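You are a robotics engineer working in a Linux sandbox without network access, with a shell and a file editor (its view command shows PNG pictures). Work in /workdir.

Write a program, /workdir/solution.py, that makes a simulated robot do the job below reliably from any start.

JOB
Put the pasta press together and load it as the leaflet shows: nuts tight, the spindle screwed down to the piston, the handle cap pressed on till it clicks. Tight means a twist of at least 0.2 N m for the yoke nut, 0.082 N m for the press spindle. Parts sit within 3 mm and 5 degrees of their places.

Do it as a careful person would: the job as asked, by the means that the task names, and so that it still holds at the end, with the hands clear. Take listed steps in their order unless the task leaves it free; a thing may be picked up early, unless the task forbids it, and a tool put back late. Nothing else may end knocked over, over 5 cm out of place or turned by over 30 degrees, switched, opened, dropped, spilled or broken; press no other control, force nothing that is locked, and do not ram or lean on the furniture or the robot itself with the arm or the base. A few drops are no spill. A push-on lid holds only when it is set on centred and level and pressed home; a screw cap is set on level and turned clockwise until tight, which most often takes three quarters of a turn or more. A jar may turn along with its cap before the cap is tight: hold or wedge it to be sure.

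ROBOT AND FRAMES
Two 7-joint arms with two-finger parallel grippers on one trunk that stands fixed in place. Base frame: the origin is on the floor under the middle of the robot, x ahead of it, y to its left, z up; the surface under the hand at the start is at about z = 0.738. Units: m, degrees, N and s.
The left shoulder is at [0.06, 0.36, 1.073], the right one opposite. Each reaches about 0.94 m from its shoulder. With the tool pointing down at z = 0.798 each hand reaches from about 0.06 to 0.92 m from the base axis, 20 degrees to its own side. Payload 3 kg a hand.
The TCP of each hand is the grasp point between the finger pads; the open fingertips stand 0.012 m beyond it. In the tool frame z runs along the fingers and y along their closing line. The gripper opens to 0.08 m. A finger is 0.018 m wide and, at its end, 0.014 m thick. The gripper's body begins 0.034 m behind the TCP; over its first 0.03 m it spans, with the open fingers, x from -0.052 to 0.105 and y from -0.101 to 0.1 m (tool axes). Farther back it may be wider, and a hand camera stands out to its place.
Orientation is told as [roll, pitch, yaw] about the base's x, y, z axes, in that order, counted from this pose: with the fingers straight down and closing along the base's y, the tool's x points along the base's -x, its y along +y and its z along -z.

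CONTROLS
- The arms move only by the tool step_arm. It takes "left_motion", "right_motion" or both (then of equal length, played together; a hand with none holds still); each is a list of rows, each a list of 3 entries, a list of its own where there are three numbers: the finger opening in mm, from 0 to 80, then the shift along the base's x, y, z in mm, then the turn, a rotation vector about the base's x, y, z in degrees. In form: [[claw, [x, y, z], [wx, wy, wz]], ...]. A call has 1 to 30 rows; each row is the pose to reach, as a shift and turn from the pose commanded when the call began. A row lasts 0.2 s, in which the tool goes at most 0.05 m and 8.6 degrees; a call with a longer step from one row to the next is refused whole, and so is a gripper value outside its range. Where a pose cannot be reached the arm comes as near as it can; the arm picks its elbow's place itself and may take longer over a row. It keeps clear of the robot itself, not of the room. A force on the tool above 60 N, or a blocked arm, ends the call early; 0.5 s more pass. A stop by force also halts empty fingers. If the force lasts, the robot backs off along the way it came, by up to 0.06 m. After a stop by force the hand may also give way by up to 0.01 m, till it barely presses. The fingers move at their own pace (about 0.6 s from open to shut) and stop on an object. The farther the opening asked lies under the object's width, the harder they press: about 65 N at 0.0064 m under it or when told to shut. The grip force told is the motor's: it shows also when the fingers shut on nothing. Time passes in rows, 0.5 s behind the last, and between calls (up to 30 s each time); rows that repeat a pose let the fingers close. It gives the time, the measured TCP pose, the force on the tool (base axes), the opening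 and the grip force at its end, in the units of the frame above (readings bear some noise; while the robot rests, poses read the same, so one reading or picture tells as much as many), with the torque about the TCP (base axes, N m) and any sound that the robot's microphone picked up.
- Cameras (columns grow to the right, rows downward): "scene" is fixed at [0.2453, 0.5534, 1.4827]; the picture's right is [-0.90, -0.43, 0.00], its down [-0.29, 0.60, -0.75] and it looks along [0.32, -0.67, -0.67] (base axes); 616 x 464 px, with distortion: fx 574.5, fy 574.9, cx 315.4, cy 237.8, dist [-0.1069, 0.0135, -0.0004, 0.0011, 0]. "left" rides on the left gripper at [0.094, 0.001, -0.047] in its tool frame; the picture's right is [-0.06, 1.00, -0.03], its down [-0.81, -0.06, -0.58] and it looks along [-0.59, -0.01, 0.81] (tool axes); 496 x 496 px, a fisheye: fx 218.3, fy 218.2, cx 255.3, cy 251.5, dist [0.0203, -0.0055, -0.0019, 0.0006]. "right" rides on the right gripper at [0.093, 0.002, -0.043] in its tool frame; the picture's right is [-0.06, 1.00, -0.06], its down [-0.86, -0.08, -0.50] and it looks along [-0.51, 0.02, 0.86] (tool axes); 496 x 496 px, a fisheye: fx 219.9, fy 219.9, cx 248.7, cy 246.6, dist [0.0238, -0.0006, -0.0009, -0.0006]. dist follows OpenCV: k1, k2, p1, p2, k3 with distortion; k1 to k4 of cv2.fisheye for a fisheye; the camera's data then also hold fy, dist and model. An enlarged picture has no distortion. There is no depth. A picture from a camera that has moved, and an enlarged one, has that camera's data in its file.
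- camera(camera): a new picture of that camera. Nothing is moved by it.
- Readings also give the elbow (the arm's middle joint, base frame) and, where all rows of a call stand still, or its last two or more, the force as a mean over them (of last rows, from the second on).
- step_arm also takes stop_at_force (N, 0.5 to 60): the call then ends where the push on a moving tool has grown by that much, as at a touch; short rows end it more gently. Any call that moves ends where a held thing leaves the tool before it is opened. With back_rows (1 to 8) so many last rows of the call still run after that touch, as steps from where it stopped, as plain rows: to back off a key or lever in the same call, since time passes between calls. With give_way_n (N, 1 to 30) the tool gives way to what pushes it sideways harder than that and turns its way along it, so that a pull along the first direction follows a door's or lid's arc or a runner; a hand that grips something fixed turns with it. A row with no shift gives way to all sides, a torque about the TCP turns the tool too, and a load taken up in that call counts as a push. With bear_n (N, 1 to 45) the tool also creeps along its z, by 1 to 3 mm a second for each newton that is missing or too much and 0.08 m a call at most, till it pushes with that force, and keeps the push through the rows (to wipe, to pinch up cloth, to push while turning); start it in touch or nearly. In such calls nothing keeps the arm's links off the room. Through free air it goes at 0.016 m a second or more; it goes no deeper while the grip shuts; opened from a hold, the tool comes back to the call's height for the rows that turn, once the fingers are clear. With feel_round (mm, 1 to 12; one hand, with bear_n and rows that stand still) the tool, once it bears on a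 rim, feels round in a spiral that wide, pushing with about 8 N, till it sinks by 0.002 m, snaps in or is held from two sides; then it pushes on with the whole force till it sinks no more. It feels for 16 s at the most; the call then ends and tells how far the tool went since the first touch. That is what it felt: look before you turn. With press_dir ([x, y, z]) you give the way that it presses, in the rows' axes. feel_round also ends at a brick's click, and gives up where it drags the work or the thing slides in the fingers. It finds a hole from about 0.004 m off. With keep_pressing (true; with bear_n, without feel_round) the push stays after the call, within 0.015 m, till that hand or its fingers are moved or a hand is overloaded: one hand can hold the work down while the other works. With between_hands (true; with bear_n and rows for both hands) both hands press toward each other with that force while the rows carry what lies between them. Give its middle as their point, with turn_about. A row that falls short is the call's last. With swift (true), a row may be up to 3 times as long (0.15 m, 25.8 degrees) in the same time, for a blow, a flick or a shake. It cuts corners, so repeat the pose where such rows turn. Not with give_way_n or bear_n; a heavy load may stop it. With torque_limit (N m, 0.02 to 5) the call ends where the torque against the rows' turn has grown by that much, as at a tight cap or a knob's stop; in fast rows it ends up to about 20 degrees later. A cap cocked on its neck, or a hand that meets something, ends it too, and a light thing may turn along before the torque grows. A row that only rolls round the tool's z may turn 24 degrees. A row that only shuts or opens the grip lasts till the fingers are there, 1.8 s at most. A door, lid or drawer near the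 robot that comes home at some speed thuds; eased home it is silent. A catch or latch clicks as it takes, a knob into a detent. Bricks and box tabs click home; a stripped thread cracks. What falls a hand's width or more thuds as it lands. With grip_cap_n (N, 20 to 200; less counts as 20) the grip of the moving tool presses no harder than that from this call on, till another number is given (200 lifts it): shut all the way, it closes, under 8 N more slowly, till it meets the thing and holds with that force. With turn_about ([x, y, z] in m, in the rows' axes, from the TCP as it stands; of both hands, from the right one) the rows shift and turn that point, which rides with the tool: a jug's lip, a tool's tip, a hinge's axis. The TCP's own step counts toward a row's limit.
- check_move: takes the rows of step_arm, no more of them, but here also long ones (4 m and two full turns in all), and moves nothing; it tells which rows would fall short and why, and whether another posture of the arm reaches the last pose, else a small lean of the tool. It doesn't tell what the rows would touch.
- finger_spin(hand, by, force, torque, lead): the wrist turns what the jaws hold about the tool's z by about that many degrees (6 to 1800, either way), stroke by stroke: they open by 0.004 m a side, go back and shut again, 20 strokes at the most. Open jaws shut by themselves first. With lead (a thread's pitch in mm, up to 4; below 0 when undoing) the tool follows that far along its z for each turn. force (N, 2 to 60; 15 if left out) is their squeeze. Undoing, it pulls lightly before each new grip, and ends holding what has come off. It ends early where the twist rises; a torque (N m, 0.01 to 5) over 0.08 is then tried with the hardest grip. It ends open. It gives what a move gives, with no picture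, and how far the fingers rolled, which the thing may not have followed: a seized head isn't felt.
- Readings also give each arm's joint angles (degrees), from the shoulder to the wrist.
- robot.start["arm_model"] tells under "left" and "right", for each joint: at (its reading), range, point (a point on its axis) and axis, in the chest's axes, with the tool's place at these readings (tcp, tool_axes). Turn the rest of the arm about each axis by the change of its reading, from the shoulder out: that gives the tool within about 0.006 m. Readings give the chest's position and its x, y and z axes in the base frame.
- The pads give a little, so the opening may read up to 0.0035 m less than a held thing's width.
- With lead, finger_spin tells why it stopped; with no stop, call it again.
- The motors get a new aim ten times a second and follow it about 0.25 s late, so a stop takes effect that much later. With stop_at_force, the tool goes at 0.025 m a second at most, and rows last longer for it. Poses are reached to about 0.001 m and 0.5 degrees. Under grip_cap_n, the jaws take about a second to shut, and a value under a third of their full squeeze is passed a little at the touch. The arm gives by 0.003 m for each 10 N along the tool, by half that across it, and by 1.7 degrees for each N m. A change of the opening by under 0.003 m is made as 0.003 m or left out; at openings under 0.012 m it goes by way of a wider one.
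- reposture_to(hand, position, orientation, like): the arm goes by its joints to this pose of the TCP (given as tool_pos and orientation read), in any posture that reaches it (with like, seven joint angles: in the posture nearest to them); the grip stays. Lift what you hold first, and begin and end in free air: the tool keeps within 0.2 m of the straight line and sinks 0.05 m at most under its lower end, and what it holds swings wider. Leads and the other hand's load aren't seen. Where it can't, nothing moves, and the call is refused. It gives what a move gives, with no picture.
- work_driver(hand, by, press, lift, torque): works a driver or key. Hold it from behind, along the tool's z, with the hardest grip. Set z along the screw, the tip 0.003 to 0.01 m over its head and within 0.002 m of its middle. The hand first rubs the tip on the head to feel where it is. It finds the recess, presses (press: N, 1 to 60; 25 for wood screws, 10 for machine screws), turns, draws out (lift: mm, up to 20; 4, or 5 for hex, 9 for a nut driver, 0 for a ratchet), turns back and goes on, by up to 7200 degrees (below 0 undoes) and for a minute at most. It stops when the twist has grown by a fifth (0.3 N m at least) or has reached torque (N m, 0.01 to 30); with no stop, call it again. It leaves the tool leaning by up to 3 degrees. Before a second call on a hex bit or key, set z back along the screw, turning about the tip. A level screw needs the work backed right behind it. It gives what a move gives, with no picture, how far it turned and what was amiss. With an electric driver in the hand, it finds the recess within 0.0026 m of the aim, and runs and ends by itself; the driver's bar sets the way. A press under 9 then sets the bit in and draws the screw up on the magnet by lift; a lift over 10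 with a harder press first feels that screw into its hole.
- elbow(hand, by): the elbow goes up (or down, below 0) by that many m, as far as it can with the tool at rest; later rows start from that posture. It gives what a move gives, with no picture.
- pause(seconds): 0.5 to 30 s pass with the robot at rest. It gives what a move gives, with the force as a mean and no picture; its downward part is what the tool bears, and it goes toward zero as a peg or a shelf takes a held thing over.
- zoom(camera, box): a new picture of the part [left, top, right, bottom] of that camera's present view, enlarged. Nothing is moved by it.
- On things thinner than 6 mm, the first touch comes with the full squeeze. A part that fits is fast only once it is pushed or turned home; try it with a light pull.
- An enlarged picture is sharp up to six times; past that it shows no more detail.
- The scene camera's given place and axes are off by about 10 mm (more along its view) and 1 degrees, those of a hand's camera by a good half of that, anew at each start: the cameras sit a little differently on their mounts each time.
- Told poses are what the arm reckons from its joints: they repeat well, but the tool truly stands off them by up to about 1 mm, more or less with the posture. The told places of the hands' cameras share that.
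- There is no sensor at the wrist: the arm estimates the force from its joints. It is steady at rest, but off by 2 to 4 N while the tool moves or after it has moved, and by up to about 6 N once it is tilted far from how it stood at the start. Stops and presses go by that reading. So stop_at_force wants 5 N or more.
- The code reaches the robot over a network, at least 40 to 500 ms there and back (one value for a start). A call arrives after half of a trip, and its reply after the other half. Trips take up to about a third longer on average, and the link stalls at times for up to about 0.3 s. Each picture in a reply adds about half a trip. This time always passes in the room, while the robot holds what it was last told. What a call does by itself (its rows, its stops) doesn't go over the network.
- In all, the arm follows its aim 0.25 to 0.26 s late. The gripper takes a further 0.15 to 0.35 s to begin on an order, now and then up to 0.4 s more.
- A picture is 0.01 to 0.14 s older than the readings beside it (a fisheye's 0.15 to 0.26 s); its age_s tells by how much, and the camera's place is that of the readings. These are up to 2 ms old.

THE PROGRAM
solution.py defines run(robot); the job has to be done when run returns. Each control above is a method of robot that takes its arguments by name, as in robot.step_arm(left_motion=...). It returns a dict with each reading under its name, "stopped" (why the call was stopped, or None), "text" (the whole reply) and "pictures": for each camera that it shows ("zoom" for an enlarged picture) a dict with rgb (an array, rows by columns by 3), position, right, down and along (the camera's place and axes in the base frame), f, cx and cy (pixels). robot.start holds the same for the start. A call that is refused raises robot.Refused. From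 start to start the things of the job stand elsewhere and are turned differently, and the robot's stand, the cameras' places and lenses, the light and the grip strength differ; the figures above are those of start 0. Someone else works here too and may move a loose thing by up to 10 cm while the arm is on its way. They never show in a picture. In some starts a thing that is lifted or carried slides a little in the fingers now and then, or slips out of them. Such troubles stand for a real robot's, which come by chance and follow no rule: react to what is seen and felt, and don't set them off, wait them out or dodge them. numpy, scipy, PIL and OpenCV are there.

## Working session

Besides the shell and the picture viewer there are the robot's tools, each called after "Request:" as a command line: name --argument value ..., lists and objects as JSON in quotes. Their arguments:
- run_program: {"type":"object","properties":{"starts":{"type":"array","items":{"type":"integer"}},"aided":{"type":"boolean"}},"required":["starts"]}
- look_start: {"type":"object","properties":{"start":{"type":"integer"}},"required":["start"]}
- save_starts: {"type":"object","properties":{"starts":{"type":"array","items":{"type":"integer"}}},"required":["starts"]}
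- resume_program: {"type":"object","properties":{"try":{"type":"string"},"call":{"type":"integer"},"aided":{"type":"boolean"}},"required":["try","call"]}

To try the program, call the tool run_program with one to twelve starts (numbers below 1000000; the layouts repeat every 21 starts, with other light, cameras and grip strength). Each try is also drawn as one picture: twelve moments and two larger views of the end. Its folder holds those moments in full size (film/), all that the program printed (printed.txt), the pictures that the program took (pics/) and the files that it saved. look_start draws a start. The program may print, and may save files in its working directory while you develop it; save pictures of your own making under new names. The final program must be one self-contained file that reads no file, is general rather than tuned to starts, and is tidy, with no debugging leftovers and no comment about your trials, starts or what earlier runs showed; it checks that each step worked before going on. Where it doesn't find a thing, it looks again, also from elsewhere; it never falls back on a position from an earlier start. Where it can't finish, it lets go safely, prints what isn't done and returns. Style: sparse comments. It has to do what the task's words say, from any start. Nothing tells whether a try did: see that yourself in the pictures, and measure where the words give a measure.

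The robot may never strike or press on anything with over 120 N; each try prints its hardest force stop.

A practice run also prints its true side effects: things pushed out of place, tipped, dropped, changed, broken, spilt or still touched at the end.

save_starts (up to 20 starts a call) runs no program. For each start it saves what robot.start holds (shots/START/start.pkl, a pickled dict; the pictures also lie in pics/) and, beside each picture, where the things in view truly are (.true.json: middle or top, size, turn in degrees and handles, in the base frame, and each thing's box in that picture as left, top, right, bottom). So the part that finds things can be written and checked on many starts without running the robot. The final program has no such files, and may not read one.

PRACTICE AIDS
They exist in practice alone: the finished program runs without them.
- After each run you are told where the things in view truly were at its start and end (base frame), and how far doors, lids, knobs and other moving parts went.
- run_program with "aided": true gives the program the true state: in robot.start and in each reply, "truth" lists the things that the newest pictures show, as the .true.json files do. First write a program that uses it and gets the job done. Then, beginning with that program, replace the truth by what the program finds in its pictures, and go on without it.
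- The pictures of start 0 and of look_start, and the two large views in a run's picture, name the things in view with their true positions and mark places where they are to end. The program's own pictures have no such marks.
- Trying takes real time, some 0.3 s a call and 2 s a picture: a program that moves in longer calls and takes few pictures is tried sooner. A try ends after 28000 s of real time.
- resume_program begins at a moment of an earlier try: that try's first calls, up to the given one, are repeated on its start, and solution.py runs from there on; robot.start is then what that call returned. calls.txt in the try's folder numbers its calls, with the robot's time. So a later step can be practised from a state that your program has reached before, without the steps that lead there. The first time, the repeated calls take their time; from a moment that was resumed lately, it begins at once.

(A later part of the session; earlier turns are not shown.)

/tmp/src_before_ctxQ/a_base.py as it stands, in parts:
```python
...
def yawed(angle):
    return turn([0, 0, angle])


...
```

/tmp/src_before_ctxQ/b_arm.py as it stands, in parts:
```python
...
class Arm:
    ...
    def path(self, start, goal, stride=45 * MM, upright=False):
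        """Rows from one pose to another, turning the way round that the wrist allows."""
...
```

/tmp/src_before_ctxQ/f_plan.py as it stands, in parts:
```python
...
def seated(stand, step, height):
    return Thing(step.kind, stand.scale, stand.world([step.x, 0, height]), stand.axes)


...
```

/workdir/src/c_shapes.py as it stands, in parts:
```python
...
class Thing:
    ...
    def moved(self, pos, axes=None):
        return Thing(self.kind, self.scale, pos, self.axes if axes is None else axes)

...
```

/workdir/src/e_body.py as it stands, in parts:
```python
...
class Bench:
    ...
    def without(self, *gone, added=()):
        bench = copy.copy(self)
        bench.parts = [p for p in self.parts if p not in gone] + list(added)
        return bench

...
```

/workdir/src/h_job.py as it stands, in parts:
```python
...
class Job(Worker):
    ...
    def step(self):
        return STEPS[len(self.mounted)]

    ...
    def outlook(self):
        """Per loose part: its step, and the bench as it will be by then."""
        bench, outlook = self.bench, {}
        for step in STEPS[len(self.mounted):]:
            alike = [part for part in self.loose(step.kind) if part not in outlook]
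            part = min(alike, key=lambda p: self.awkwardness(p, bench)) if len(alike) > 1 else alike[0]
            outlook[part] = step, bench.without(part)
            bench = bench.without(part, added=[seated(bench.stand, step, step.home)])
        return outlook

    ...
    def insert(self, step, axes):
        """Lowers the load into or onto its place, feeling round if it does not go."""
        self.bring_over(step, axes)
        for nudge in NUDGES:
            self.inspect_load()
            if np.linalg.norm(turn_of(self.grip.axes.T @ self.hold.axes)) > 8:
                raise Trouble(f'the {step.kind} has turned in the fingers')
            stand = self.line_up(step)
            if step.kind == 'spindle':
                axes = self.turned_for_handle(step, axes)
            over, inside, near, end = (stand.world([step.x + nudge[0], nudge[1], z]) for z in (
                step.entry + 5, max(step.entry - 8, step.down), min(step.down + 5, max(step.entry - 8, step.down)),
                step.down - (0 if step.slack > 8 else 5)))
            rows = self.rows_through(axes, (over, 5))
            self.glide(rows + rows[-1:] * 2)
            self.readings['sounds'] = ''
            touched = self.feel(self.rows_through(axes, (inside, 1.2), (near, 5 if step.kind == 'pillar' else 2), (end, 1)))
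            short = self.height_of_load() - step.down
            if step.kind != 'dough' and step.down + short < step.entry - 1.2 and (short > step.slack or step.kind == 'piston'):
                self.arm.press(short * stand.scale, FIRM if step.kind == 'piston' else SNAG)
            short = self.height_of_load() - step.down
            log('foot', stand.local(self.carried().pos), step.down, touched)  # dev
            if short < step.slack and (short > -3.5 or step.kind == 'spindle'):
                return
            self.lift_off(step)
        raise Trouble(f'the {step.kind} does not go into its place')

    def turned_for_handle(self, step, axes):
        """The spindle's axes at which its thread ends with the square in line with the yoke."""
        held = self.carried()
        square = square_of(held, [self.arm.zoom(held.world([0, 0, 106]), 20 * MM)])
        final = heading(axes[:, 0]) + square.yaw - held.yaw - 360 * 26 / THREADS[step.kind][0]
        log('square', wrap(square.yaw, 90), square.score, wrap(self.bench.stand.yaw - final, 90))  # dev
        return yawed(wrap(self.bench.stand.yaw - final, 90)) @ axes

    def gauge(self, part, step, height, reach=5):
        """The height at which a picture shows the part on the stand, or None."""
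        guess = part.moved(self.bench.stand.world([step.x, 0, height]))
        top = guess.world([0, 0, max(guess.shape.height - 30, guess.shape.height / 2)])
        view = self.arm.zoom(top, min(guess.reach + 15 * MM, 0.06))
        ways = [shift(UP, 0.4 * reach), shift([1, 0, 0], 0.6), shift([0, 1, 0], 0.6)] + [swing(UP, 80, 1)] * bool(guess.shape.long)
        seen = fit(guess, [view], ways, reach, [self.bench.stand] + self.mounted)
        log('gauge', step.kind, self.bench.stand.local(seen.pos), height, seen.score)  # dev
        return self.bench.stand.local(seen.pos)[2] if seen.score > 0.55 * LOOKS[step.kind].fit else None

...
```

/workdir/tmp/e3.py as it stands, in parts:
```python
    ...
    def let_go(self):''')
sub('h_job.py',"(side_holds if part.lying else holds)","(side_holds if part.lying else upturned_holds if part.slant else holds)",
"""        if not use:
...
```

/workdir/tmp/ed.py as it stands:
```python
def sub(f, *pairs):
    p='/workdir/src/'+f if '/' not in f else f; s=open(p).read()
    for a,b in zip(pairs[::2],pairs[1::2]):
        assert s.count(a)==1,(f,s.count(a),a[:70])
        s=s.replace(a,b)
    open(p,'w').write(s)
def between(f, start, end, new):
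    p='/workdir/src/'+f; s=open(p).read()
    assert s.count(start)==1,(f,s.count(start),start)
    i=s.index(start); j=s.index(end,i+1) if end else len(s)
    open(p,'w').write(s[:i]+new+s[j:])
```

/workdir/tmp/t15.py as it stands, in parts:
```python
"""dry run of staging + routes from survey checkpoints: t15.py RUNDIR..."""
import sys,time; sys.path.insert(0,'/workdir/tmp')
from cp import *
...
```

Request:
run_program --starts '[56,57,58,59,60,61,62,63,64,71,72,75]'

```text
start 56: the program ran to its end; ended at 2056 s after 939 calls; force stops 0; side effects: none; picture: runs/049_start56/film.png
truly, at the start (base frame, m): bronze die middle [0.537, -0.007, 0.745], turned -8.0 degrees; press barrel middle [0.473, 0.238, 0.785], turned -26.0 degrees; roll of stiff dough middle [0.548, 0.137, 0.77], turned 26.0 degrees; press piston middle [0.407, 0.129, 0.755], turned 16.0 degrees; press pillar middle [0.732, -0.161, 0.811], turned -120.0 degrees; press pillar middle [0.691, -0.23, 0.811], turned 104.0 degrees; press yoke middle [0.734, 0.209, 0.75], turned 35.0 degrees; press handle middle [0.643, -0.223, 0.745], turned -114.0 degrees; yoke nut middle [0.434, -0.144, 0.745], turned -77.0 degrees; yoke nut middle [0.724, -0.01, 0.745], turned 86.0 degrees; press spindle middle [0.693, -0.281, 0.807], turned -162.0 degrees; handle cap middle [0.843, -0.213, 0.747], turned 11.0 degrees; peg board middle [0.713, -0.228, 0.757], turned -110.0 degrees; sauce pot lid middle [0.663, 0.405, 0.751], turned -88.0 degrees; sauce pot middle [0.592, 0.484, 0.758], turned -121.0 degrees
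truly, at the end (base frame, m): bronze die middle [0.674, 0.022, 0.815], turned -93.0 degrees; press barrel middle [0.675, 0.021, 0.86], turned -23.0 degrees; roll of stiff dough middle [0.677, 0.022, 0.855], turned -160.0 degrees; press piston middle [0.675, 0.021, 0.907], turned -96.0 degrees; press pillar middle [0.681, 0.078, 0.875], turned -126.0 degrees; press pillar middle [0.667, -0.034, 0.875], turned 92.0 degrees; press yoke middle [0.674, 0.022, 0.95], turned 82.0 degrees; press handle middle [0.674, 0.022, 1.025], turned -131.0 degrees; yoke nut middle [0.666, -0.035, 0.962], turned -55.0 degrees; yoke nut middle [0.681, 0.078, 0.962], turned 91.0 degrees; press spindle middle [0.674, 0.022, 0.983], turned -39.0 degrees; handle cap middle [0.674, 0.022, 1.042], turned 43.0 degrees
The pasta press is put together and loaded.

start 57: the program ran to its end; ended at 1958 s after 860 calls; force stops 0; side effects: none; picture: runs/049_start57/film.png
truly, at the start (base frame, m): bronze die middle [0.505, -0.163, 0.751], turned -24.0 degrees; press barrel middle [0.504, 0.022, 0.792], turned 148.0 degrees; roll of stiff dough middle [0.613, 0.343, 0.778], turned 41.0 degrees; press piston middle [0.612, 0.245, 0.762], turned 18.0 degrees; press pillar middle [0.709, -0.053, 0.82], turned -122.0 degrees; press pillar middle [0.713, -0.146, 0.82], turned -57.0 degrees; press yoke middle [0.577, -0.114, 0.756], turned 166.0 degrees; press handle middle [0.47, 0.191, 0.751], turned -112.0 degrees; yoke nut middle [0.836, 0.032, 0.751], turned -167.0 degrees; yoke nut middle [0.867, -0.027, 0.751], turned 78.0 degrees; press spindle middle [0.73, -0.184, 0.815], turned 85.0 degrees; handle cap middle [0.797, 0.191, 0.753], turned 141.0 degrees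; hard cheese cube middle [0.701, 0.426, 0.764], turned -105.0 degrees; peg board middle [0.723, -0.126, 0.764], turned -83.0 degrees; sauce pot lid middle [0.545, 0.454, 0.758], turned -101.0 degrees
truly, at the end (base frame, m): bronze die middle [0.711, 0.093, 0.824], turned -139.0 degrees; press barrel middle [0.711, 0.093, 0.87], turned 162.0 degrees; roll of stiff dough middle [0.71, 0.092, 0.866], turned 46.0 degrees; press piston middle [0.711, 0.093, 0.918], turned 68.0 degrees; press pillar middle [0.705, 0.152, 0.886], turned -139.0 degrees; press pillar middle [0.716, 0.035, 0.886], turned 35.0 degrees; press yoke middle [0.71, 0.093, 0.963], turned 95.0 degrees; press handle middle [0.71, 0.093, 1.04], turned -72.0 degrees; yoke nut middle [0.715, 0.035, 0.976], turned 180.0 degrees; yoke nut middle [0.705, 0.151, 0.976], turned 43.0 degrees; press spindle middle [0.71, 0.093, 0.997], turned 108.0 degrees; handle cap middle [0.71, 0.093, 1.058], turned 76.0 degrees
The pasta press is put together and loaded.

start 58: the program ran to its end; ended at 1737 s after 717 calls; force stops 0; side effects: none; picture: runs/049_start58/film.png
truly, at the start (base frame, m): bronze die middle [0.543, -0.089, 0.745], turned -133.0 degrees; press barrel middle [0.832, -0.176, 0.786], turned 93.0 degrees; roll of stiff dough middle [0.639, 0.018, 0.771], turned -82.0 degrees; press piston middle [0.54, 0.085, 0.756], turned 168.0 degrees; press pillar middle [0.794, -0.346, 0.813], turned 88.0 degrees; press pillar middle [0.79, -0.389, 0.813], turned -4.0 degrees; press yoke middle [0.767, 0.05, 0.75], turned 56.0 degrees; press handle middle [0.456, -0.291, 0.745], turned -73.0 degrees; yoke nut middle [0.835, -0.242, 0.745], turned 52.0 degrees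; yoke nut middle [0.619, -0.154, 0.745], turned -161.0 degrees; press spindle middle [0.796, -0.469, 0.808], turned 65.0 degrees; handle cap middle [0.569, -0.3, 0.747], turned 164.0 degrees; sauce pot middle [0.66, 0.308, 0.757], turned -80.0 degrees; sauce pot lid middle [0.633, 0.229, 0.752], turned -115.0 degrees; hard cheese cube middle [0.791, 0.32, 0.758], turned -58.0 degrees; hard cheese cube middle [0.815, 0.276, 0.758], turned -68.0 degrees
truly, at the end (base frame, m): bronze die middle [0.713, -0.166, 0.817], turned 135.0 degrees; press barrel middle [0.713, -0.166, 0.863], turned -2.0 degrees; roll of stiff dough middle [0.712, -0.165, 0.858], turned -123.0 degrees; press piston middle [0.714, -0.166, 0.91], turned 111.0 degrees; press pillar middle [0.702, -0.223, 0.878], turned 62.0 degrees; press pillar middle [0.725, -0.109, 0.878], turned 8.0 degrees; press yoke middle [0.713, -0.166, 0.954], turned 78.0 degrees; press handle middle [0.713, -0.166, 1.03], turned -122.0 degrees; yoke nut middle [0.702, -0.222, 0.967], turned 117.0 degrees; yoke nut middle [0.724, -0.109, 0.967], turned 52.0 degrees; press spindle middle [0.713, -0.166, 0.988], turned 148.0 degrees; handle cap middle [0.713, -0.166, 1.048], turned 179.0 degrees
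The pasta press is put together and loaded.

start 59: the program ran to its end; ended at 1494 s after 651 calls; force stops 0; side effects: none; picture: runs/049_start59/film.png
truly, at the start (base frame, m): bronze die middle [0.485, -0.314, 0.753], turned -31.0 degrees; press barrel middle [0.837, -0.069, 0.795], turned 9.0 degrees; roll of stiff dough middle [0.524, 0.094, 0.78], turned 26.0 degrees; press piston middle [0.545, 0.241, 0.764], turned 76.0 degrees; press pillar middle [0.712, -0.184, 0.822], turned -1.0 degrees; press pillar middle [0.697, -0.227, 0.822], turned -90.0 degrees; press yoke middle [0.774, 0.175, 0.758], turned -151.0 degrees; press handle middle [0.521, -0.184, 0.753], turned -71.0 degrees; yoke nut middle [0.598, 0.119, 0.753], turned -167.0 degrees; yoke nut middle [0.861, -0.287, 0.753], turned 101.0 degrees; press spindle middle [0.708, -0.294, 0.818], turned -83.0 degrees; handle cap middle [0.522, 0.027, 0.755], turned 142.0 degrees; sauce pot lid middle [0.633, 0.345, 0.759], turned -108.0 degrees; hard cheese cube middle [0.732, 0.29, 0.765], turned -95.0 degrees; peg board middle [0.715, -0.223, 0.766], turned -79.0 degrees; hard cheese cube middle [0.739, 0.343, 0.765], turned -103.0 degrees
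truly, at the end (base frame, m): bronze die middle [0.717, -0.018, 0.826], turned 133.0 degrees; press barrel middle [0.717, -0.019, 0.874], turned 23.0 degrees; roll of stiff dough middle [0.716, -0.018, 0.869], turned -22.0 degrees; press piston middle [0.717, -0.019, 0.922], turned 65.0 degrees; press pillar middle [0.711, -0.078, 0.889], turned 2.0 degrees; press pillar middle [0.724, 0.04, 0.889], turned -114.0 degrees; press yoke middle [0.718, -0.018, 0.967], turned 84.0 degrees; press handle middle [0.718, -0.018, 1.045], turned -90.0 degrees; yoke nut middle [0.711, -0.077, 0.98], turned -71.0 degrees; yoke nut middle [0.723, 0.041, 0.98], turned 78.0 degrees; press spindle middle [0.718, -0.018, 1.002], turned 1.0 degrees; handle cap middle [0.718, -0.018, 1.064], turned 132.0 degrees
The pasta press is put together and loaded.

start 60: the program ran to its end; ended at 1802 s after 764 calls; force stops 0; side effects: none; picture: runs/049_start60/film.png
truly, at the start (base frame, m): bronze die middle [0.66, -0.153, 0.755], turned 122.0 degrees; press barrel middle [0.57, 0.363, 0.795], turned 71.0 degrees; roll of stiff dough middle [0.835, 0.166, 0.781], turned 159.0 degrees; press piston middle [0.687, 0.117, 0.766], turned -158.0 degrees; press pillar middle [0.833, -0.011, 0.822], turned -148.0 degrees; press pillar middle [0.841, -0.071, 0.822], turned -152.0 degrees; press yoke middle [0.562, 0.046, 0.76], turned -69.0 degrees; press handle middle [0.81, 0.339, 0.755], turned -79.0 degrees; yoke nut middle [0.614, 0.264, 0.755], turned 62.0 degrees; yoke nut middle [0.673, -0.008, 0.755], turned 41.0 degrees; press spindle middle [0.869, -0.112, 0.817], turned -92.0 degrees; handle cap middle [0.75, -0.204, 0.757], turned 146.0 degrees
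truly, at the end (base frame, m): bronze die middle [0.781, 0.146, 0.825], turned -140.0 degrees; press barrel middle [0.781, 0.146, 0.871], turned 81.0 degrees; roll of stiff dough middle [0.781, 0.144, 0.866], turned -178.0 degrees; press piston middle [0.781, 0.146, 0.918], turned 111.0 degrees; press pillar middle [0.767, 0.201, 0.886], turned -150.0 degrees; press pillar middle [0.794, 0.09, 0.886], turned -65.0 degrees; press yoke middle [0.781, 0.146, 0.961], turned -76.0 degrees; press handle middle [0.781, 0.146, 1.036], turned -67.0 degrees; yoke nut middle [0.794, 0.09, 0.974], turned -33.0 degrees; yoke nut middle [0.767, 0.201, 0.974], turned -113.0 degrees; press spindle middle [0.781, 0.146, 0.994], turned -66.0 degrees; handle cap middle [0.781, 0.146, 1.054], turned -110.0 degrees
The pasta press is put together and loaded.

start 61: the program ran to its end; ended at 1492 s after 643 calls; force stops 0; side effects: none; picture: runs/049_start61/film.png
truly, at the start (base frame, m): bronze die middle [0.759, 0.399, 0.752], turned -156.0 degrees; press barrel middle [0.457, 0.026, 0.793], turned 70.0 degrees; roll of stiff dough middle [0.622, 0.216, 0.778], turned -60.0 degrees; press piston middle [0.606, 0.304, 0.763], turned -8.0 degrees; press pillar middle [0.713, -0.154, 0.821], turned 11.0 degrees; press pillar middle [0.713, -0.207, 0.821], turned 74.0 degrees; press yoke middle [0.462, -0.205, 0.757], turned 174.0 degrees; press handle middle [0.404, 0.178, 0.752], turned -121.0 degrees; yoke nut middle [0.745, 0.05, 0.752], turned -118.0 degrees; yoke nut middle [0.561, -0.017, 0.752], turned -144.0 degrees; press spindle middle [0.689, -0.245, 0.817], turned 80.0 degrees; handle cap middle [0.537, 0.063, 0.754], turned 75.0 degrees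; peg board middle [0.704, -0.187, 0.765], turned -105.0 degrees; sauce pot lid middle [0.466, 0.437, 0.758], turned -82.0 degrees
truly, at the end (base frame, m): bronze die middle [0.652, 0.062, 0.825], turned -67.0 degrees; press barrel middle [0.653, 0.062, 0.873], turned 34.0 degrees; roll of stiff dough middle [0.651, 0.061, 0.868], turned -1.0 degrees; press piston middle [0.653, 0.061, 0.921], turned 1.0 degrees; press pillar middle [0.648, 0.121, 0.889], turned 23.0 degrees; press pillar middle [0.656, 0.003, 0.889], turned 105.0 degrees; press yoke middle [0.652, 0.062, 0.967], turned -86.0 degrees; press handle middle [0.652, 0.062, 1.045], turned -61.0 degrees; yoke nut middle [0.656, 0.003, 0.98], turned 36.0 degrees; yoke nut middle [0.648, 0.122, 0.98], turned -79.0 degrees; press spindle middle [0.652, 0.062, 1.002], turned -61.0 degrees; handle cap middle [0.652, 0.062, 1.064], turned 19.0 degrees; sauce pot lid middle [0.466, 0.437, 0.758], turned -82.0 degrees; sauce pot middle [0.524, 0.546, 0.764], turned -86.0 degrees
The pasta press is put together and loaded.

start 62: the program ran to its end; ended at 3757 s after 1659 calls; force stops 0; side effects: none; picture: runs/049_start62/film.png
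truly, at the start (base frame, m): bronze die middle [0.558, -0.356, 0.742], turned 4.0 degrees; press barrel middle [0.803, -0.183, 0.781], turned -100.0 degrees; roll of stiff dough middle [0.822, -0.092, 0.767], turned -104.0 degrees; press piston middle [0.59, -0.047, 0.753], turned 139.0 degrees; press pillar middle [0.793, -0.259, 0.807], turned 146.0 degrees; press pillar middle [0.785, -0.3, 0.807], turned -103.0 degrees; press yoke middle [0.466, -0.338, 0.747], turned 83.0 degrees; press handle middle [0.862, 0.047, 0.742], turned 68.0 degrees; yoke nut middle [0.517, -0.171, 0.742], turned 26.0 degrees; yoke nut middle [0.644, -0.406, 0.742], turned -65.0 degrees; press spindle middle [0.765, -0.379, 0.803], turned -16.0 degrees; handle cap middle [0.731, -0.018, 0.744], turned -139.0 degrees
truly, at the end (base frame, m): bronze die middle [0.735, -0.175, 0.811], turned -80.0 degrees; press barrel middle [0.735, -0.175, 0.856], turned -49.0 degrees; roll of stiff dough middle [0.736, -0.176, 0.851], turned 119.0 degrees; press piston middle [0.735, -0.175, 0.901], turned -175.0 degrees; press pillar middle [0.745, -0.121, 0.871], turned -120.0 degrees; press pillar middle [0.727, -0.231, 0.871], turned -156.0 degrees; press yoke middle [0.735, -0.175, 0.944], turned 81.0 degrees; press handle middle [0.735, -0.175, 1.018], turned 54.0 degrees; yoke nut middle [0.745, -0.12, 0.956], turned -127.0 degrees; yoke nut middle [0.726, -0.231, 0.956], turned 171.0 degrees; press spindle middle [0.735, -0.175, 0.977], turned 54.0 degrees; handle cap middle [0.735, -0.175, 1.035], turned 161.0 degrees
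The pasta press is put together and loaded.

start 63: the program ran to its end; ended at 1771 s after 830 calls; force stops 0; side effects: none; picture: runs/049_start63/film.png
truly, at the start (base frame, m): bronze die middle [0.435, -0.278, 0.746], turned -30.0 degrees; press barrel middle [0.579, 0.185, 0.786], turned -174.0 degrees; roll of stiff dough middle [0.646, 0.06, 0.772], turned -68.0 degrees; press piston middle [0.572, 0.09, 0.756], turned 117.0 degrees; press pillar middle [0.779, -0.213, 0.813], turned 164.0 degrees; press pillar middle [0.744, -0.232, 0.813], turned -150.0 degrees; press yoke middle [0.559, -0.045, 0.75], turned 168.0 degrees; press handle middle [0.77, 0.089, 0.746], turned -94.0 degrees; yoke nut middle [0.618, -0.354, 0.746], turned -31.0 degrees; yoke nut middle [0.504, -0.141, 0.746], turned 124.0 degrees; press spindle middle [0.667, -0.283, 0.809], turned -27.0 degrees; peg board middle [0.735, -0.251, 0.758], turned -140.0 degrees
truly, at the end (base frame, m): bronze die middle [0.696, -0.068, 0.817], turned -24.0 degrees; press barrel middle [0.695, -0.068, 0.863], turned 145.0 degrees; roll of stiff dough middle [0.697, -0.068, 0.858], turned 9.0 degrees; press piston middle [0.696, -0.068, 0.911], turned 92.0 degrees; press pillar middle [0.696, -0.126, 0.879], turned -143.0 degrees; press pillar middle [0.695, -0.01, 0.879], turned -151.0 degrees; press yoke middle [0.696, -0.067, 0.955], turned -90.0 degrees; press handle middle [0.696, -0.067, 1.031], turned 57.0 degrees; yoke nut middle [0.696, -0.01, 0.967], turned 90.0 degrees; yoke nut middle [0.695, -0.126, 0.967], turned 179.0 degrees; press spindle middle [0.696, -0.067, 0.989], turned 143.0 degrees; handle cap middle [0.696, -0.067, 1.049], turned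 -134.0 degrees
The pasta press is put together and loaded.

start 64: the program ran to its end; ended at 1449 s after 551 calls; force stops 0; side effects: none; picture: runs/049_start64/film.png
truly, at the start (base frame, m): bronze die middle [0.5, -0.269, 0.746], turned -131.0 degrees; press barrel middle [0.912, 0.114, 0.786], turned -143.0 degrees; roll of stiff dough middle [0.674, 0.139, 0.772], turned -152.0 degrees; press piston middle [0.754, 0.023, 0.756], turned 110.0 degrees; press pillar middle [0.737, -0.249, 0.813], turned 84.0 degrees; press pillar middle [0.75, -0.286, 0.813], turned -13.0 degrees; press yoke middle [0.505, -0.129, 0.751], turned -50.0 degrees; press handle middle [0.599, -0.357, 0.746], turned 67.0 degrees; yoke nut middle [0.557, 0.108, 0.746], turned -110.0 degrees; yoke nut middle [0.605, -0.463, 0.746], turned -139.0 degrees; press spindle middle [0.711, -0.332, 0.809], turned -160.0 degrees; handle cap middle [0.521, -0.324, 0.748], turned -177.0 degrees; sauce pot lid middle [0.61, 0.192, 0.752], turned -111.0 degrees
truly, at the end (base frame, m): bronze die middle [0.681, -0.119, 0.817], turned 140.0 degrees; press barrel middle [0.68, -0.12, 0.863], turned -147.0 degrees; roll of stiff dough middle [0.68, -0.121, 0.858], turned -141.0 degrees; press piston middle [0.681, -0.12, 0.91], turned 111.0 degrees; press pillar middle [0.671, -0.176, 0.879], turned 37.0 degrees; press pillar middle [0.689, -0.062, 0.879], turned -21.0 degrees; press yoke middle [0.68, -0.119, 0.955], turned -99.0 degrees; press handle middle [0.68, -0.119, 1.031], turned 59.0 degrees; yoke nut middle [0.671, -0.176, 0.968], turned 127.0 degrees; yoke nut middle [0.689, -0.062, 0.968], turned -145.0 degrees; press spindle middle [0.68, -0.119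, 0.989], turned 60.0 degrees; handle cap middle [0.68, -0.119, 1.049], turned -161.0 degrees
The pasta press is put together and loaded.

start 71: the program ran to its end; ended at 2135 s after 897 calls; force stops 0; side effects: none; picture: runs/049_start71/film.png
truly, at the start (base frame, m): bronze die middle [0.599, -0.197, 0.748], turned -176.0 degrees; press barrel middle [0.701, 0.077, 0.787], turned -56.0 degrees; roll of stiff dough middle [0.541, 0.049, 0.773], turned 6.0 degrees; press piston middle [0.793, 0.007, 0.758], turned -126.0 degrees; press pillar middle [0.814, -0.235, 0.814], turned -120.0 degrees; press pillar middle [0.777, -0.295, 0.814], turned 60.0 degrees; press yoke middle [0.819, 0.254, 0.752], turned -53.0 degrees; press handle middle [0.826, -0.152, 0.748], turned -29.0 degrees; yoke nut middle [0.634, -0.277, 0.748], turned -16.0 degrees; yoke nut middle [0.619, -0.045, 0.748], turned -53.0 degrees; press spindle middle [0.778, -0.36, 0.809], turned 11.0 degrees; handle cap middle [0.597, -0.365, 0.749], turned 139.0 degrees; hard cheese cube middle [0.625, 0.249, 0.761], turned -129.0 degrees; hard cheese cube middle [0.597, 0.205, 0.761], turned -121.0 degrees; hard cheese cube middle [0.654, 0.292, 0.761], turned -119.0 degrees; cheese board middle [0.625, 0.249, 0.745], turned -123.0 degrees
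truly, at the end (base frame, m): bronze die middle [0.728, -0.111, 0.818], turned 155.0 degrees; press barrel middle [0.728, -0.111, 0.863], turned -82.0 degrees; roll of stiff dough middle [0.73, -0.11, 0.858], turned -33.0 degrees; press piston middle [0.728, -0.112, 0.909], turned -126.0 degrees; press pillar middle [0.72, -0.055, 0.878], turned -150.0 degrees; press pillar middle [0.738, -0.167, 0.878], turned 36.0 degrees; press yoke middle [0.728, -0.111, 0.953], turned -81.0 degrees; press handle middle [0.728, -0.111, 1.028], turned -39.0 degrees; yoke nut middle [0.738, -0.167, 0.965], turned 60.0 degrees; yoke nut middle [0.719, -0.055, 0.965], turned 171.0 degrees; press spindle middle [0.728, -0.111, 0.986], turned -129.0 degrees; handle cap middle [0.728, -0.111, 1.045], turned -176.0 degrees
The pasta press is put together and loaded.

start 72: the program ran to its end; ended at 1513 s after 660 calls; force stops 0; side effects: none; picture: runs/049_start72/film.png
truly, at the start (base frame, m): bronze die middle [0.668, 0.237, 0.743], turned -71.0 degrees; press barrel middle [0.726, 0.135, 0.785], turned 119.0 degrees; roll of stiff dough middle [0.726, 0.019, 0.77], turned 125.0 degrees; press piston middle [0.723, 0.26, 0.754], turned 117.0 degrees; press pillar middle [0.756, -0.071, 0.813], turned 55.0 degrees; press pillar middle [0.775, -0.138, 0.813], turned 162.0 degrees; press yoke middle [0.742, 0.391, 0.748], turned 83.0 degrees; press handle middle [0.558, 0.039, 0.743], turned -90.0 degrees; yoke nut middle [0.452, 0.271, 0.743], turned 78.0 degrees; yoke nut middle [0.688, -0.134, 0.743], turned -114.0 degrees; press spindle middle [0.798, -0.168, 0.808], turned -150.0 degrees; handle cap middle [0.467, -0.095, 0.745], turned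 -168.0 degrees; hard cheese cube middle [0.653, 0.431, 0.756], turned -57.0 degrees; sauce pot lid middle [0.523, 0.465, 0.749], turned -86.0 degrees; hard cheese cube middle [0.625, 0.478, 0.756], turned -65.0 degrees; peg board middle [0.779, -0.111, 0.756], turned -72.0 degrees
truly, at the end (base frame, m): bronze die middle [0.647, 0.099, 0.817], turned 14.0 degrees; press barrel middle [0.647, 0.099, 0.865], turned -137.0 degrees; roll of stiff dough middle [0.648, 0.098, 0.86], turned 80.0 degrees; press piston middle [0.647, 0.099, 0.914], turned 12.0 degrees; press pillar middle [0.652, 0.04, 0.881], turned 69.0 degrees; press pillar middle [0.643, 0.158, 0.881], turned -114.0 degrees; press yoke middle [0.647, 0.099, 0.96], turned 94.0 degrees; press handle middle [0.647, 0.099, 1.039], turned -100.0 degrees; yoke nut middle [0.652, 0.039, 0.973], turned -82.0 degrees; yoke nut middle [0.643, 0.159, 0.973], turned 156.0 degrees; press spindle middle [0.647, 0.099, 0.995], turned -9.0 degrees; handle cap middle [0.647, 0.099, 1.057], turned -143.0 degrees; sauce pot middle [0.454, 0.523, 0.754], turned -127.0 degrees
The pasta press is put together and loaded.

start 75: the program ran to its end; ended at 1684 s after 682 calls; force stops 0; side effects: none; picture: runs/049_start75/film.png
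truly, at the start (base frame, m): bronze die middle [0.539, -0.097, 0.745], turned -106.0 degrees; press barrel middle [0.821, 0.301, 0.784], turned 100.0 degrees; roll of stiff dough middle [0.632, 0.141, 0.77], turned -98.0 degrees; press piston middle [0.597, 0.372, 0.755], turned 117.0 degrees; press pillar middle [0.887, 0.068, 0.811], turned 36.0 degrees; press pillar middle [0.87, 0.008, 0.811], turned 36.0 degrees; press yoke middle [0.595, 0.003, 0.75], turned -104.0 degrees; press handle middle [0.798, 0.517, 0.745], turned -3.0 degrees; yoke nut middle [0.478, 0.326, 0.745], turned 121.0 degrees; yoke nut middle [0.596, 0.234, 0.745], turned -56.0 degrees; press spindle middle [0.878, -0.045, 0.806], turned 90.0 degrees; handle cap middle [0.67, 0.203, 0.747], turned -167.0 degrees; sauce pot lid middle [0.527, 0.518, 0.751], turned -61.0 degrees; hard cheese cube middle [0.652, 0.536, 0.757], turned -86.0 degrees
truly, at the end (base frame, m): bronze die middle [0.734, 0.199, 0.815], turned -19.0 degrees; press barrel middle [0.735, 0.199, 0.86], turned 72.0 degrees; roll of stiff dough middle [0.735, 0.197, 0.855], turned -164.0 degrees; press piston middle [0.735, 0.199, 0.906], turned 129.0 degrees; press pillar middle [0.721, 0.254, 0.875], turned 113.0 degrees; press pillar middle [0.746, 0.143, 0.875], turned 114.0 degrees; press yoke middle [0.734, 0.198, 0.949], turned -77.0 degrees; press handle middle [0.734, 0.198, 1.023], turned -61.0 degrees; yoke nut middle [0.721, 0.254, 0.961], turned 118.0 degrees; yoke nut middle [0.746, 0.144, 0.961], turned -93.0 degrees; press spindle middle [0.734, 0.198, 0.982], turned 118.0 degrees; handle cap middle [0.734, 0.198, 1.041], turned 164.0 degrees
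The pasta press is put together and loaded.
```

```bash
cd /workdir && tmp/sm 049 1500; grep -l BUG runs/049*/log.txt; grep -h "square ends" runs/04[79]*/log.txt | awk '{printf "%d ", $3}'
```

```text
56: !#327 dough missed | F(dou 90 1.05) | slid(dough#393 3,6,7d s0.24) | !#409 dough missed | F(dou 0 1.22) | !#536 piston missed | SLIP(pillar#575 r6 z1043.4) | thud#575 | F(pil 0 1.5)
57: SLIP(barrel#281 r8 z863.6) | F(bar 0 1.71) | SLIP(spindle#694 r6 z858.7) | thud#700 | F(spi 0 1.27)
58: SLIP(barrel#235 r5 z972.6) | F(bar 0 1.44)
59: !#255 piston missed | F(pis 0 0.73)
60: !#364 dough missed
61: 
62: SLIP(pillar#234 r13 z945.9) | thud#234 | F(pil 90 0.99) | slid(pillar#357 4,-1,1d s0.6) | SLIP(pillar#454 r4 z941.6) | F(pil 0 1.33) | SLIP(pillar#522 r13 z903.8) | F(pil 0 1.28) | !#712 pillar missed | F(pil 90 1.12) | SLIP(pillar#811 r4 z904.3) | F(pil 90 0.7) | !#876 pillar missed | F(pil 90 0.55) | F(pil 0 1.39) | F(pil 0 1.25) | !#1128 die missed | F(die 0 0.71) | slid(dough#1292 -14,0,-14d s0.33) | slid(piston#1333 2,0,5d s0.51)
63: !#220 die missed | F(die 0 1.26) | SLIP(piston#418 r1 z842.4) | F(pis 0 0.98) | !#778 left arm was stopped on its way
64: nutx2
71: F(han 0 1.23) | !#379 barrel missed | F(bar 0 1.29)
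72: !#380 nut missed | F(nut 0 0.96)
75: nutx3
12 -41 0 -30 18 -9 -16 -16 44 -24 -33 13 -20 5 9 24 -26 -41 -22 41 -14 16 
```

```bash
cd /workdir && grep -E "^(PICK|SET DOWN|FOUND|TROUBLE|PUSH|sight dough|gauge piston|mouth|ON PLACE)" runs/049_start56/log.txt | cut -c1-130 | head -42; echo; N=14 W=170 tmp/lg 049_start60 355 365; grep -E "^(mouth|ON PLACE)" runs/049_start60/log.txt; echo; grep -E "#77[5-9] " runs/049_start63/log.txt | cut -c1-300;  grep -h "^mouth" runs/04[79]*/log.txt | awk '{printf "%.2f ", $2/$3}'
```

```text
PICK pillar 2.1 right 0 0 [ 691.15 -230.14  748.59]
PUSH nut Push(site=0, angle=280, length=0.034) 12.71 -80.0 4.0
PUSH nut Push(site=0, angle=280, length=0.034) 7.18 -80.0 0.0
PUSH nut Push(site=0, angle=260, length=0.034) 4.16 -100.0 0.0
PUSH nut Push(site=0, angle=200, length=0.034) 4.55 -160.0 0.0
PUSH nut Push(site=0, angle=200, length=0.034) 5.65 -160.0 0.0
SET DOWN pillar [440.    30.87 737.74]
PICK die 38.64 right 0 0 [536.84  -6.45 737.74]
SET DOWN die [ 540.   -129.13  737.74]
PICK die 32.38 right 35 0 [ 539.88 -129.92  737.74]
PICK barrel 9.75 left 0 0 [473.34 237.85 737.74]
PICK dough 8.44 left 0 0 [548.69 137.58 737.74]
sight dough [-5.31 -5.79] 0.0 0.04 1.0
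TROUBLE <run_path>.Trouble: the dough is not where it was
FOUND dough 90 [511.23  77.88 755.67] 58.26 1.01 1.05
PICK dough 9.24 left 0 0 [493.85  49.79 755.67]
sight dough [-0.41 -0.14] 0.04 0.62 1.0
SET DOWN dough [540.   210.87 737.74]
sight dough [-4.67 -9.67] 0.0 0.11 1.0
TROUBLE <run_path>.Trouble: the dough is not where it was
FOUND dough 0 [526.19 198.69 770.77] 0.0 1.11 1.22
PICK dough 8.44 left 0 0 [526.19 198.69 737.74]
sight dough [-0.13 -0.69] 0.0 0.6 1.0
mouth 60.0 66.0 53 [-92.46  -8.36 233.2 ]
PICK piston 9.26 right 0 0 [407.84 128.75 737.74]
gauge piston [ -0.05  -0.05 160.33] 160 0.18
gauge piston [ -0.04  -0.04 160.39] 160.01 0.18
gauge piston [ -0.05  -0.06 160.15] 160 0.2
gauge piston [ -0.07  -0.09 160.1 ] 160.01 0.2
gauge piston [ -0.02  -0.03 160.14] 160 0.18
gauge piston [ -0.03  -0.03 160.1 ] 160.01 0.18
TROUBLE <run_path>.Trouble: the piston is not where it was
ON PLACE? piston [ -0.6   -1.26 159.13] 1.39
PICK pillar 11.71 right 0 0 [440.27  31.13 737.74]
TROUBLE <run_path>.Trouble: a part slipped out of the fingers
FOUND pillar 0 [476.3   30.04 800.03] 0.0 1.2 1.5
PICK pillar 11.71 right 0 0 [476.3   30.04 737.74]
PICK pillar 13.91 right 0 0 [ 732.59 -160.5   748.59]
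PICK yoke 7.3 left 0 0 [735.55 209.1  737.74]
PICK nut 4.81 left 0 0 [ 434.93 -143.01  737.74]
PICK nut 10.22 right 0 0 [ 672.81 -124.32  737.74]
PICK spindle 3.89 right 0 0 [ 693.64 -280.85  748.59]

guide [-0.04 -0.44 -0. ] 0.0 0.68
 #356 t616 l 4r c34 [0.5 0. -6.7] S18 -> [780.5 146.3 985.8] F [3.5 -2.1 0.1] o 33.2 g 1.7
 #357 t622 l 22r c34 [0.2 -0.1 -33.3] S7 -> [781.6 145.9 952.2] F [1.5 1.1 -0.7] o 33.2 g 1.7
 #358 t624 l 12r c34 [0. 0. -14.3] S7 -> [781.6 145.9 938.4] F [0.2 0.6 2. ] o 33.2 g 1.5
foot [-0.32 -0.46 135.06] 135 False
 #359 t626 l 4r c52 [0. 0. 0.] -> [781.6 145.9 938.4] F [0.2 0.6 2.8] o 52.4 g 0.1
 #360 t629 l 9r c52 [0. 0. 34.5] S18 -> [781.4 146. 972.7] F [0.5 -1.8 1.1] o 52.4 g 0.0
 #361 t631 l 7r c52 [0. 0. 20.] S18 -> [781.2 146.1 992.9] F [0.3 -1. 0.6] o 52.4 g 0.1
gauge dough [0. 0.01 134.87] 135 0.1
mouth 34.5 89.0 28 [-89.04 58.33 184.38]
TROUBLE <run_path>.Trouble: the dough is not where it was
CHECKPOINT trouble364 call 364
 #365 t636 l 14r c52 [0. 0. 60.] S18 -> [781.3 146.3 1052.9] F [1.5 -0.1 0.7] o 52.4 g 0.0
mouth 34.5 89.0 28 [-89.04  58.33 184.38]
ON PLACE? dough [  6.77   1.71 112.31] 0.41
mouth 92.0 64.0 66 [ 84.65  66.08 343.81]

  #775 t1667 l 1r c39 [ 0.  0. 20.]  -> [ 693.8  -69.8 1084.3] F [ 1.1 -0.8 -1.7] Mz -0.16 o 39.2 g 0.0 sw -0/-19/89 
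  #776 t1670 l 11r c39 [103.2 121.4   0.4]  -> [ 797.3   52.  1085.4] F [-0.4 -0.4 -1.3] Mz -0.11 o 39.2 g 0.1 sw 16/-14/26 
  #777 t1671 l reposture_to {'position': [0.797251615006068, 0.051890372356798845, 1.0852], 'orientation': [0.1000400468476948, -20.066557356854453, -4.933237834596392], 'like': [23.985194467396177, 37.08902010419379, -2.3305813758681555e-22, 68.49689197138179, -8.18256642933958, 55.67733914060004, 
  #778 t1678 l 9r c80 [  -0.    -0.1 -292.9] {'stop_at_force': 18} -> [798.5  51.3 951. ] F [ 1.7 -0.3  0.8] Mz -0.16 o 79.6 g 0.1 sw 6/-8/24 {'stopped': 'TOUCH'}
  #779 t1682 l 14r c80 [ 0.  0. 60.] {'stop_at_force': 18} -> [ 798.6   52.  1011.7] F [ 0.8 -0.7 -2.5] Mz -0.23 o 79.6 g 0.1 sw 5/-8/23 
0.90 0.95 0.90 0.91 0.90 0.88 1.03 0.90 0.81 0.98 0.51 0.91 0.90 0.95 0.93 0.39 1.44 0.95 0.79 0.93 0.78 0.89 0.99 0.73 
```

```bash
cd /workdir && ls runs/049_start56/film; N=60 W=120 tmp/lg 049_start56 245 327 | grep -vE "reposture|TEXT|sight|in hand|guide|opening" | awk '{$2=$2};1' | cut -c1-110 | tail -42; sed -n '/#764/,/#783/p' runs/049_start63/log.txt | grep PICK
```

```text
00_0s.png
01_48s.png
02_97s.png
03_155s.png
04_280s.png
05_433s.png
06_671s.png
07_829s.png
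08_1024s.png
09_1294s.png
10_1705s.png
11_2056s.png
#248 t397 r 4r c61 [0. 0. 0.] -> [539.7 -130.2 756.6] F [-0.5 0. 0.5] o 61.2 g 0.1
#249 t400 r 8r c61 [0. 0. 26.] S18 -> [539.2 -129.9 782.5] F [-0.6 1.3 -0.7] o 61.2 g 0.0
PICK die 32.38 right 35 0 [539.88 -129.92 737.74]
#252 t404 r 1r c61 [0. 0. 25.] -> [539. -130.1 807.1] F [-0.7 -0.2 -3.6] o 61.2 g 0.1
#253 t407 r 11r c61 [1.5 -1.4 0.4] -> [540.8 -131.4 807.3] F [1.4 1.3 1.1] o 61.2 g 0.1
#255 t411 r 10r c61 [1. -1.2 0.2] -> [541.6 -132.4 807.7] F [-0.7 -1.5 -1. ] o 61.2 g 0.2
#256 t413 r 6r c61 [0.5 -0.6 0. ] -> [542.7 -133.1 807.7] F [2.1 0.1 2.4] o 61.2 g 0.0
#257 t414 r 1r c80 [-0.1 -0. -20. ] -> [541.8 -133.4 788.3] F [0.2 1.1 1.4] o 79.9 g 0.0
#260 t417 r 4r c61 [0.1 0.9 -0.1] -> [542.3 -132.1 788.1] F [-0.1 1.1 2.1] o 60.8 g 0.1
#261 t420 r 8r c61 [-0. -0. -28.5] S10 -> [542.4 -132.2 759.4] F [0.6 0.4 0.1] o 60.8 g 0.0
#262 t422 r 5r c0 [0. 0. 0.] -> [542.4 -132.3 759.3] F [0.6 0.2 0. ] o 43.9 g 66.2
#263 t425 r 13r c0 [0. 0. 50.] S18 -> [542. -132. 809.2] F [0.3 0.2 -2.7] o 43.9 g 65.5
#264 t426 r 1r c0 [0. 0. 0.] -> [542. -132. 809.1] F [0.4 0.2 -2.7] o 43.9 g 65.7
#265 t429 r 13r c0 [0.5 0.5 0. ] -> [542.8 -132.3 809.3] F [0.4 0.7 -1.1] o 43.9 g 66.4
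#267 t433 r 11r c0 [0.4 0.5 0. ] -> [543.2 -131.9 809.4] F [-0.1 0.8 -1.1] o 43.9 g 66.3
#269 t437 r 11r c0 [0.3 0.6 -0. ] -> [543.3 -131.6 809.3] F [-1.1 -0.3 -1.8] o 43.9 g 66.4
#271 t442 r 10r c0 [0.4 0.6 0. ] -> [543.7 -130.1 809.6] F [0.9 -1.5 -2.9] o 43.9 g 65.6
#273 t445 r 6r c0 [0.2 0.1 -0.1] -> [544.4 -130.2 809.5] F [-1.2 -1.6 -2.3] o 43.9 g 65.6
#274 t448 r 9r c0 [0. 0. 216.8] -> [543.6 -129.8 1025.9] F [-2.6 -1. -2.5] o 43.9 g 66.1
#275 t450 r 9r c0 [125.9 152.4 0. ] -> [669.5 21.9 1026. ] F [-1.9 -1.4 -1.5] o 43.9 g 65.4
#277 t459 r 8r c0 [0.1 0.1 -180. ] S18 -> [670.1 22.4 846.3] F [-1.8 0. -2.1] o 43.9 g 65.3
#281 t463 r 4r c0 [0.3 -0.2 -6. ] S18 -> [670.4 22.2 840.2] F [-1.2 0.7 -2.2] o 43.9 g 65.0
#282 t466 r 17r c0 [-0. -0. -15.1] S7 -> [670.3 22.3 829.7] F [-2.7 0.8 -0.6] o 43.9 g 64.7 TOUCH
foot [0.22 -0.15 73.89] 74 True
#283 t468 r 4r c61 [0. 0. 0.] -> [670.4 22.3 829.7] F [-2.4 0.7 -0.4] o 60.8 g 0.1
#284 t471 r 8r c61 [0. 0. 25.] S18 -> [670.3 22. 854.6] F [-0.9 -0.4 0.2] o 60.8 g 0.1
gauge die [0.22 -0.6 73.06] 74 0.67
CHECKPOINT 1 call 286
PICK barrel 9.75 left 0 0 [473.34 237.85 737.74]
#287 t485 r 9r c61 [0. 0. 295.3] S18 -> [669.8 22.2 1149.8] F [-1. 1.3 -0.5] o 60.8 g 0.1
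#288 t488 r 11r c61 [-113.2 -174. 0.1] -> [556.8 -152.9 1149.3] F [-0.6 -0.4 1.1] o 60.8 g 0.0
#289 t490 r 10r c61 [-99.2 -152. 0.2] -> [457.5 -304.2 1150.1] F [0.1 0.2 -0.6] o 60.8 g 0.0
#290 t493 r 10r c61 [-99.2 -152.3 -0. ] -> [358.4 -456.3 1150.2] F [0.1 2.3 0.1] o 60.8 g 0.1
#292 t496 r 5r c61 [-28.4 -43.6 -0. ] -> [329.8 -499.6 1150.3] F [-0.3 1.5 -1.5] o 60.8 g 0.0
#293 t497 r 1r c61 [0. -0.1 -0.1] -> [330.5 -500.3 1150.3] F [-1.1 1.6 -1.4] o 60.8 g 0.1
#294 t498 l 1r c80 [0. 0. 0.] -> [330.1 499.7 1149.9] F [0. -0.6 -1. ] o 79.9 g 0.1
#295 t501 l 11r c80 [143.3 -262.1 0. ] -> [473.2 237.2 1149.8] F [-0.4 -0.4 -0.2] o 79.9 g 0.0
#297 t505 l 9r c80 [0. 0.1 -282.8] -> [473. 238.2 867.5] F [1.1 -1.6 0.4] o 79.9 g 0.1
#301 t509 l 4r c63 [-0.1 -0.3 -0.1] -> [473. 238.1 867.7] F [1.1 -1.6 0.3] o 63.0 g 0.1
#302 t512 l 12r c63 [0. -0.1 -45.8] S10 -> [473.4 237.2 821.7] F [-0.7 -1.1 2.3] o 63.0 g 0.1
#303 t514 l 5r c0 [0. 0. 0.] -> [473. 237.5 820.8] F [-1.2 -0.6 3.1] o 46.4 g 66.5
#304 t517 l 13r c0 [0. 0. 50.] S18 -> [473. 237.6 870.9] F [-0.3 -0.9 -4.6] o 46.4 g 66.1
PICK cap 24.47 left -20 0 [799.61  51.63 738.06]
PICK cap 26.47 left 35 0 [799.61  51.63 738.06]
```

```bash
cd /workdir && cat > /tmp/e5.py <<'E'
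import sys; sys.path.insert(0,'/workdir/tmp')
from ed import *
between('h_job.py',"    def turned_for_handle","    def gauge","")
sub('h_job.py',"""            if step.kind == 'spindle':
                axes = self.turned_for_handle(step, axes)
""","",
"""            bench = bench.without(part, added=[seated(bench.stand, step, step.home)])
""","""            home, yaws = seated(bench.stand, step, step.home), range(-48, 49, 24) if step.kind == 'handle' else [0]
            bench = bench.without(part, added=[home.moved(home.pos, yawed(yaw) @ home.axes) for yaw in yaws])
""")
E
python /tmp/e5.py; tmp/build; timeout 570 python tmp/t15.py 049_start{56,57,58,59,60,61,62,63,64,72} 047_start{45,46,48,49,52,55} 2>&1 | cut -c10-330
```

```text
56 pillar:r0/0=2~n13~n8~n5>T | die:r0/0=38>T die:r35/0=32 nut:r30/0=31>T (14s)
57 cap:l25/0=33>T pillar:l18/0=12~n8~n9~n9>T | die:r35/0=33 nut:r15/0=19>T nut:r35/0=27>T spindle:r0/0=8>T (10s)
58 pillar:r0/0=3~n6~n4~n7>T | die:l40/0=30 nut:l-15/0=17>T nut:r25/0=25>T (8s)
59 | die:r35/0=33 barrel:r-25/0=29>T nut:r-10/0=17>T (4s)
60 pillar:r-10/0=14>T pillar:l-18/0=9~d15~d19>T pillar:l0/0=2~d16~d10>T | die:r40/0=28 dough:l-20/0=31 pillar:l-20/0=23 spindle:r-15/0=17>T (51s)
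61 pillar:r0/0=3~n7~n6~n5>T nut:r-15/0=29>T | die:l35/0=33 (9s)
62 pillar:r0/0=3~d9>T pillar:l-18/0=9~h9~h5~h6>T | die:r0/0=34>T die:l35/0=29 barrel:r-5/0=28 dough:l-35/0=45 (22s)
63 pillar:r0/0=3~c8~c11~c10~c12>T | die:r0/0=43>T die:l35/0=33 cap:l35/0=27 (11s)
64 | die:r35/0=33 barrel:l-40/0=38 (4s)
72 | die:l0/0=54>T die:l35/0=32 dough:r-20/0=26 handle:r0/-68=22>T (7s)
45 pillar:r0/0=2~h6>T pillar:r0/0=2~d6~d9>T | die:r35/0=35 dough:l40/0=42 nut:r15/0=24>T handle:l-10/-68=30>T (23s)
46 | die:l35/0=39 nut:r-10/0=20>T handle:l0/-45=16>T (4s)
48 pillar:l0/0=3~n3>T nut:l20/0=24>T pillar:l0/0=2~c9~c20>T cap:l30/0=33>T | die:l40/0=30 handle:l35/0=23 (12s)
49 pillar:r0/0=18>T pillar:r0/0=2~h11~h7~h7~h9~h13~h13>T handle:l20/0=31>T | die:r35/0=48 yoke:r0/-45=19>T nut:l-15/0=23>T (28s)
52 pillar:r0/0=2~n11>T yoke:l0/0=21>T dough:l0/0=14>T pillar:r-18/0=9~h8~h8~h7>T | die:l35/0=33 nut:l-25/0=22>T handle:l25/45=31>T (32s)
55 pillar:r0/0=8>T pillar:l18/0=9~n7~n8~n9~n7~n11~n10>T yoke:l0/0=12>T | die:l-20/0=59>T die:l40/0=33 dough:l-20/0=26 nut:l30/0=25>T spindle:r0/0=9>T (58s)
```

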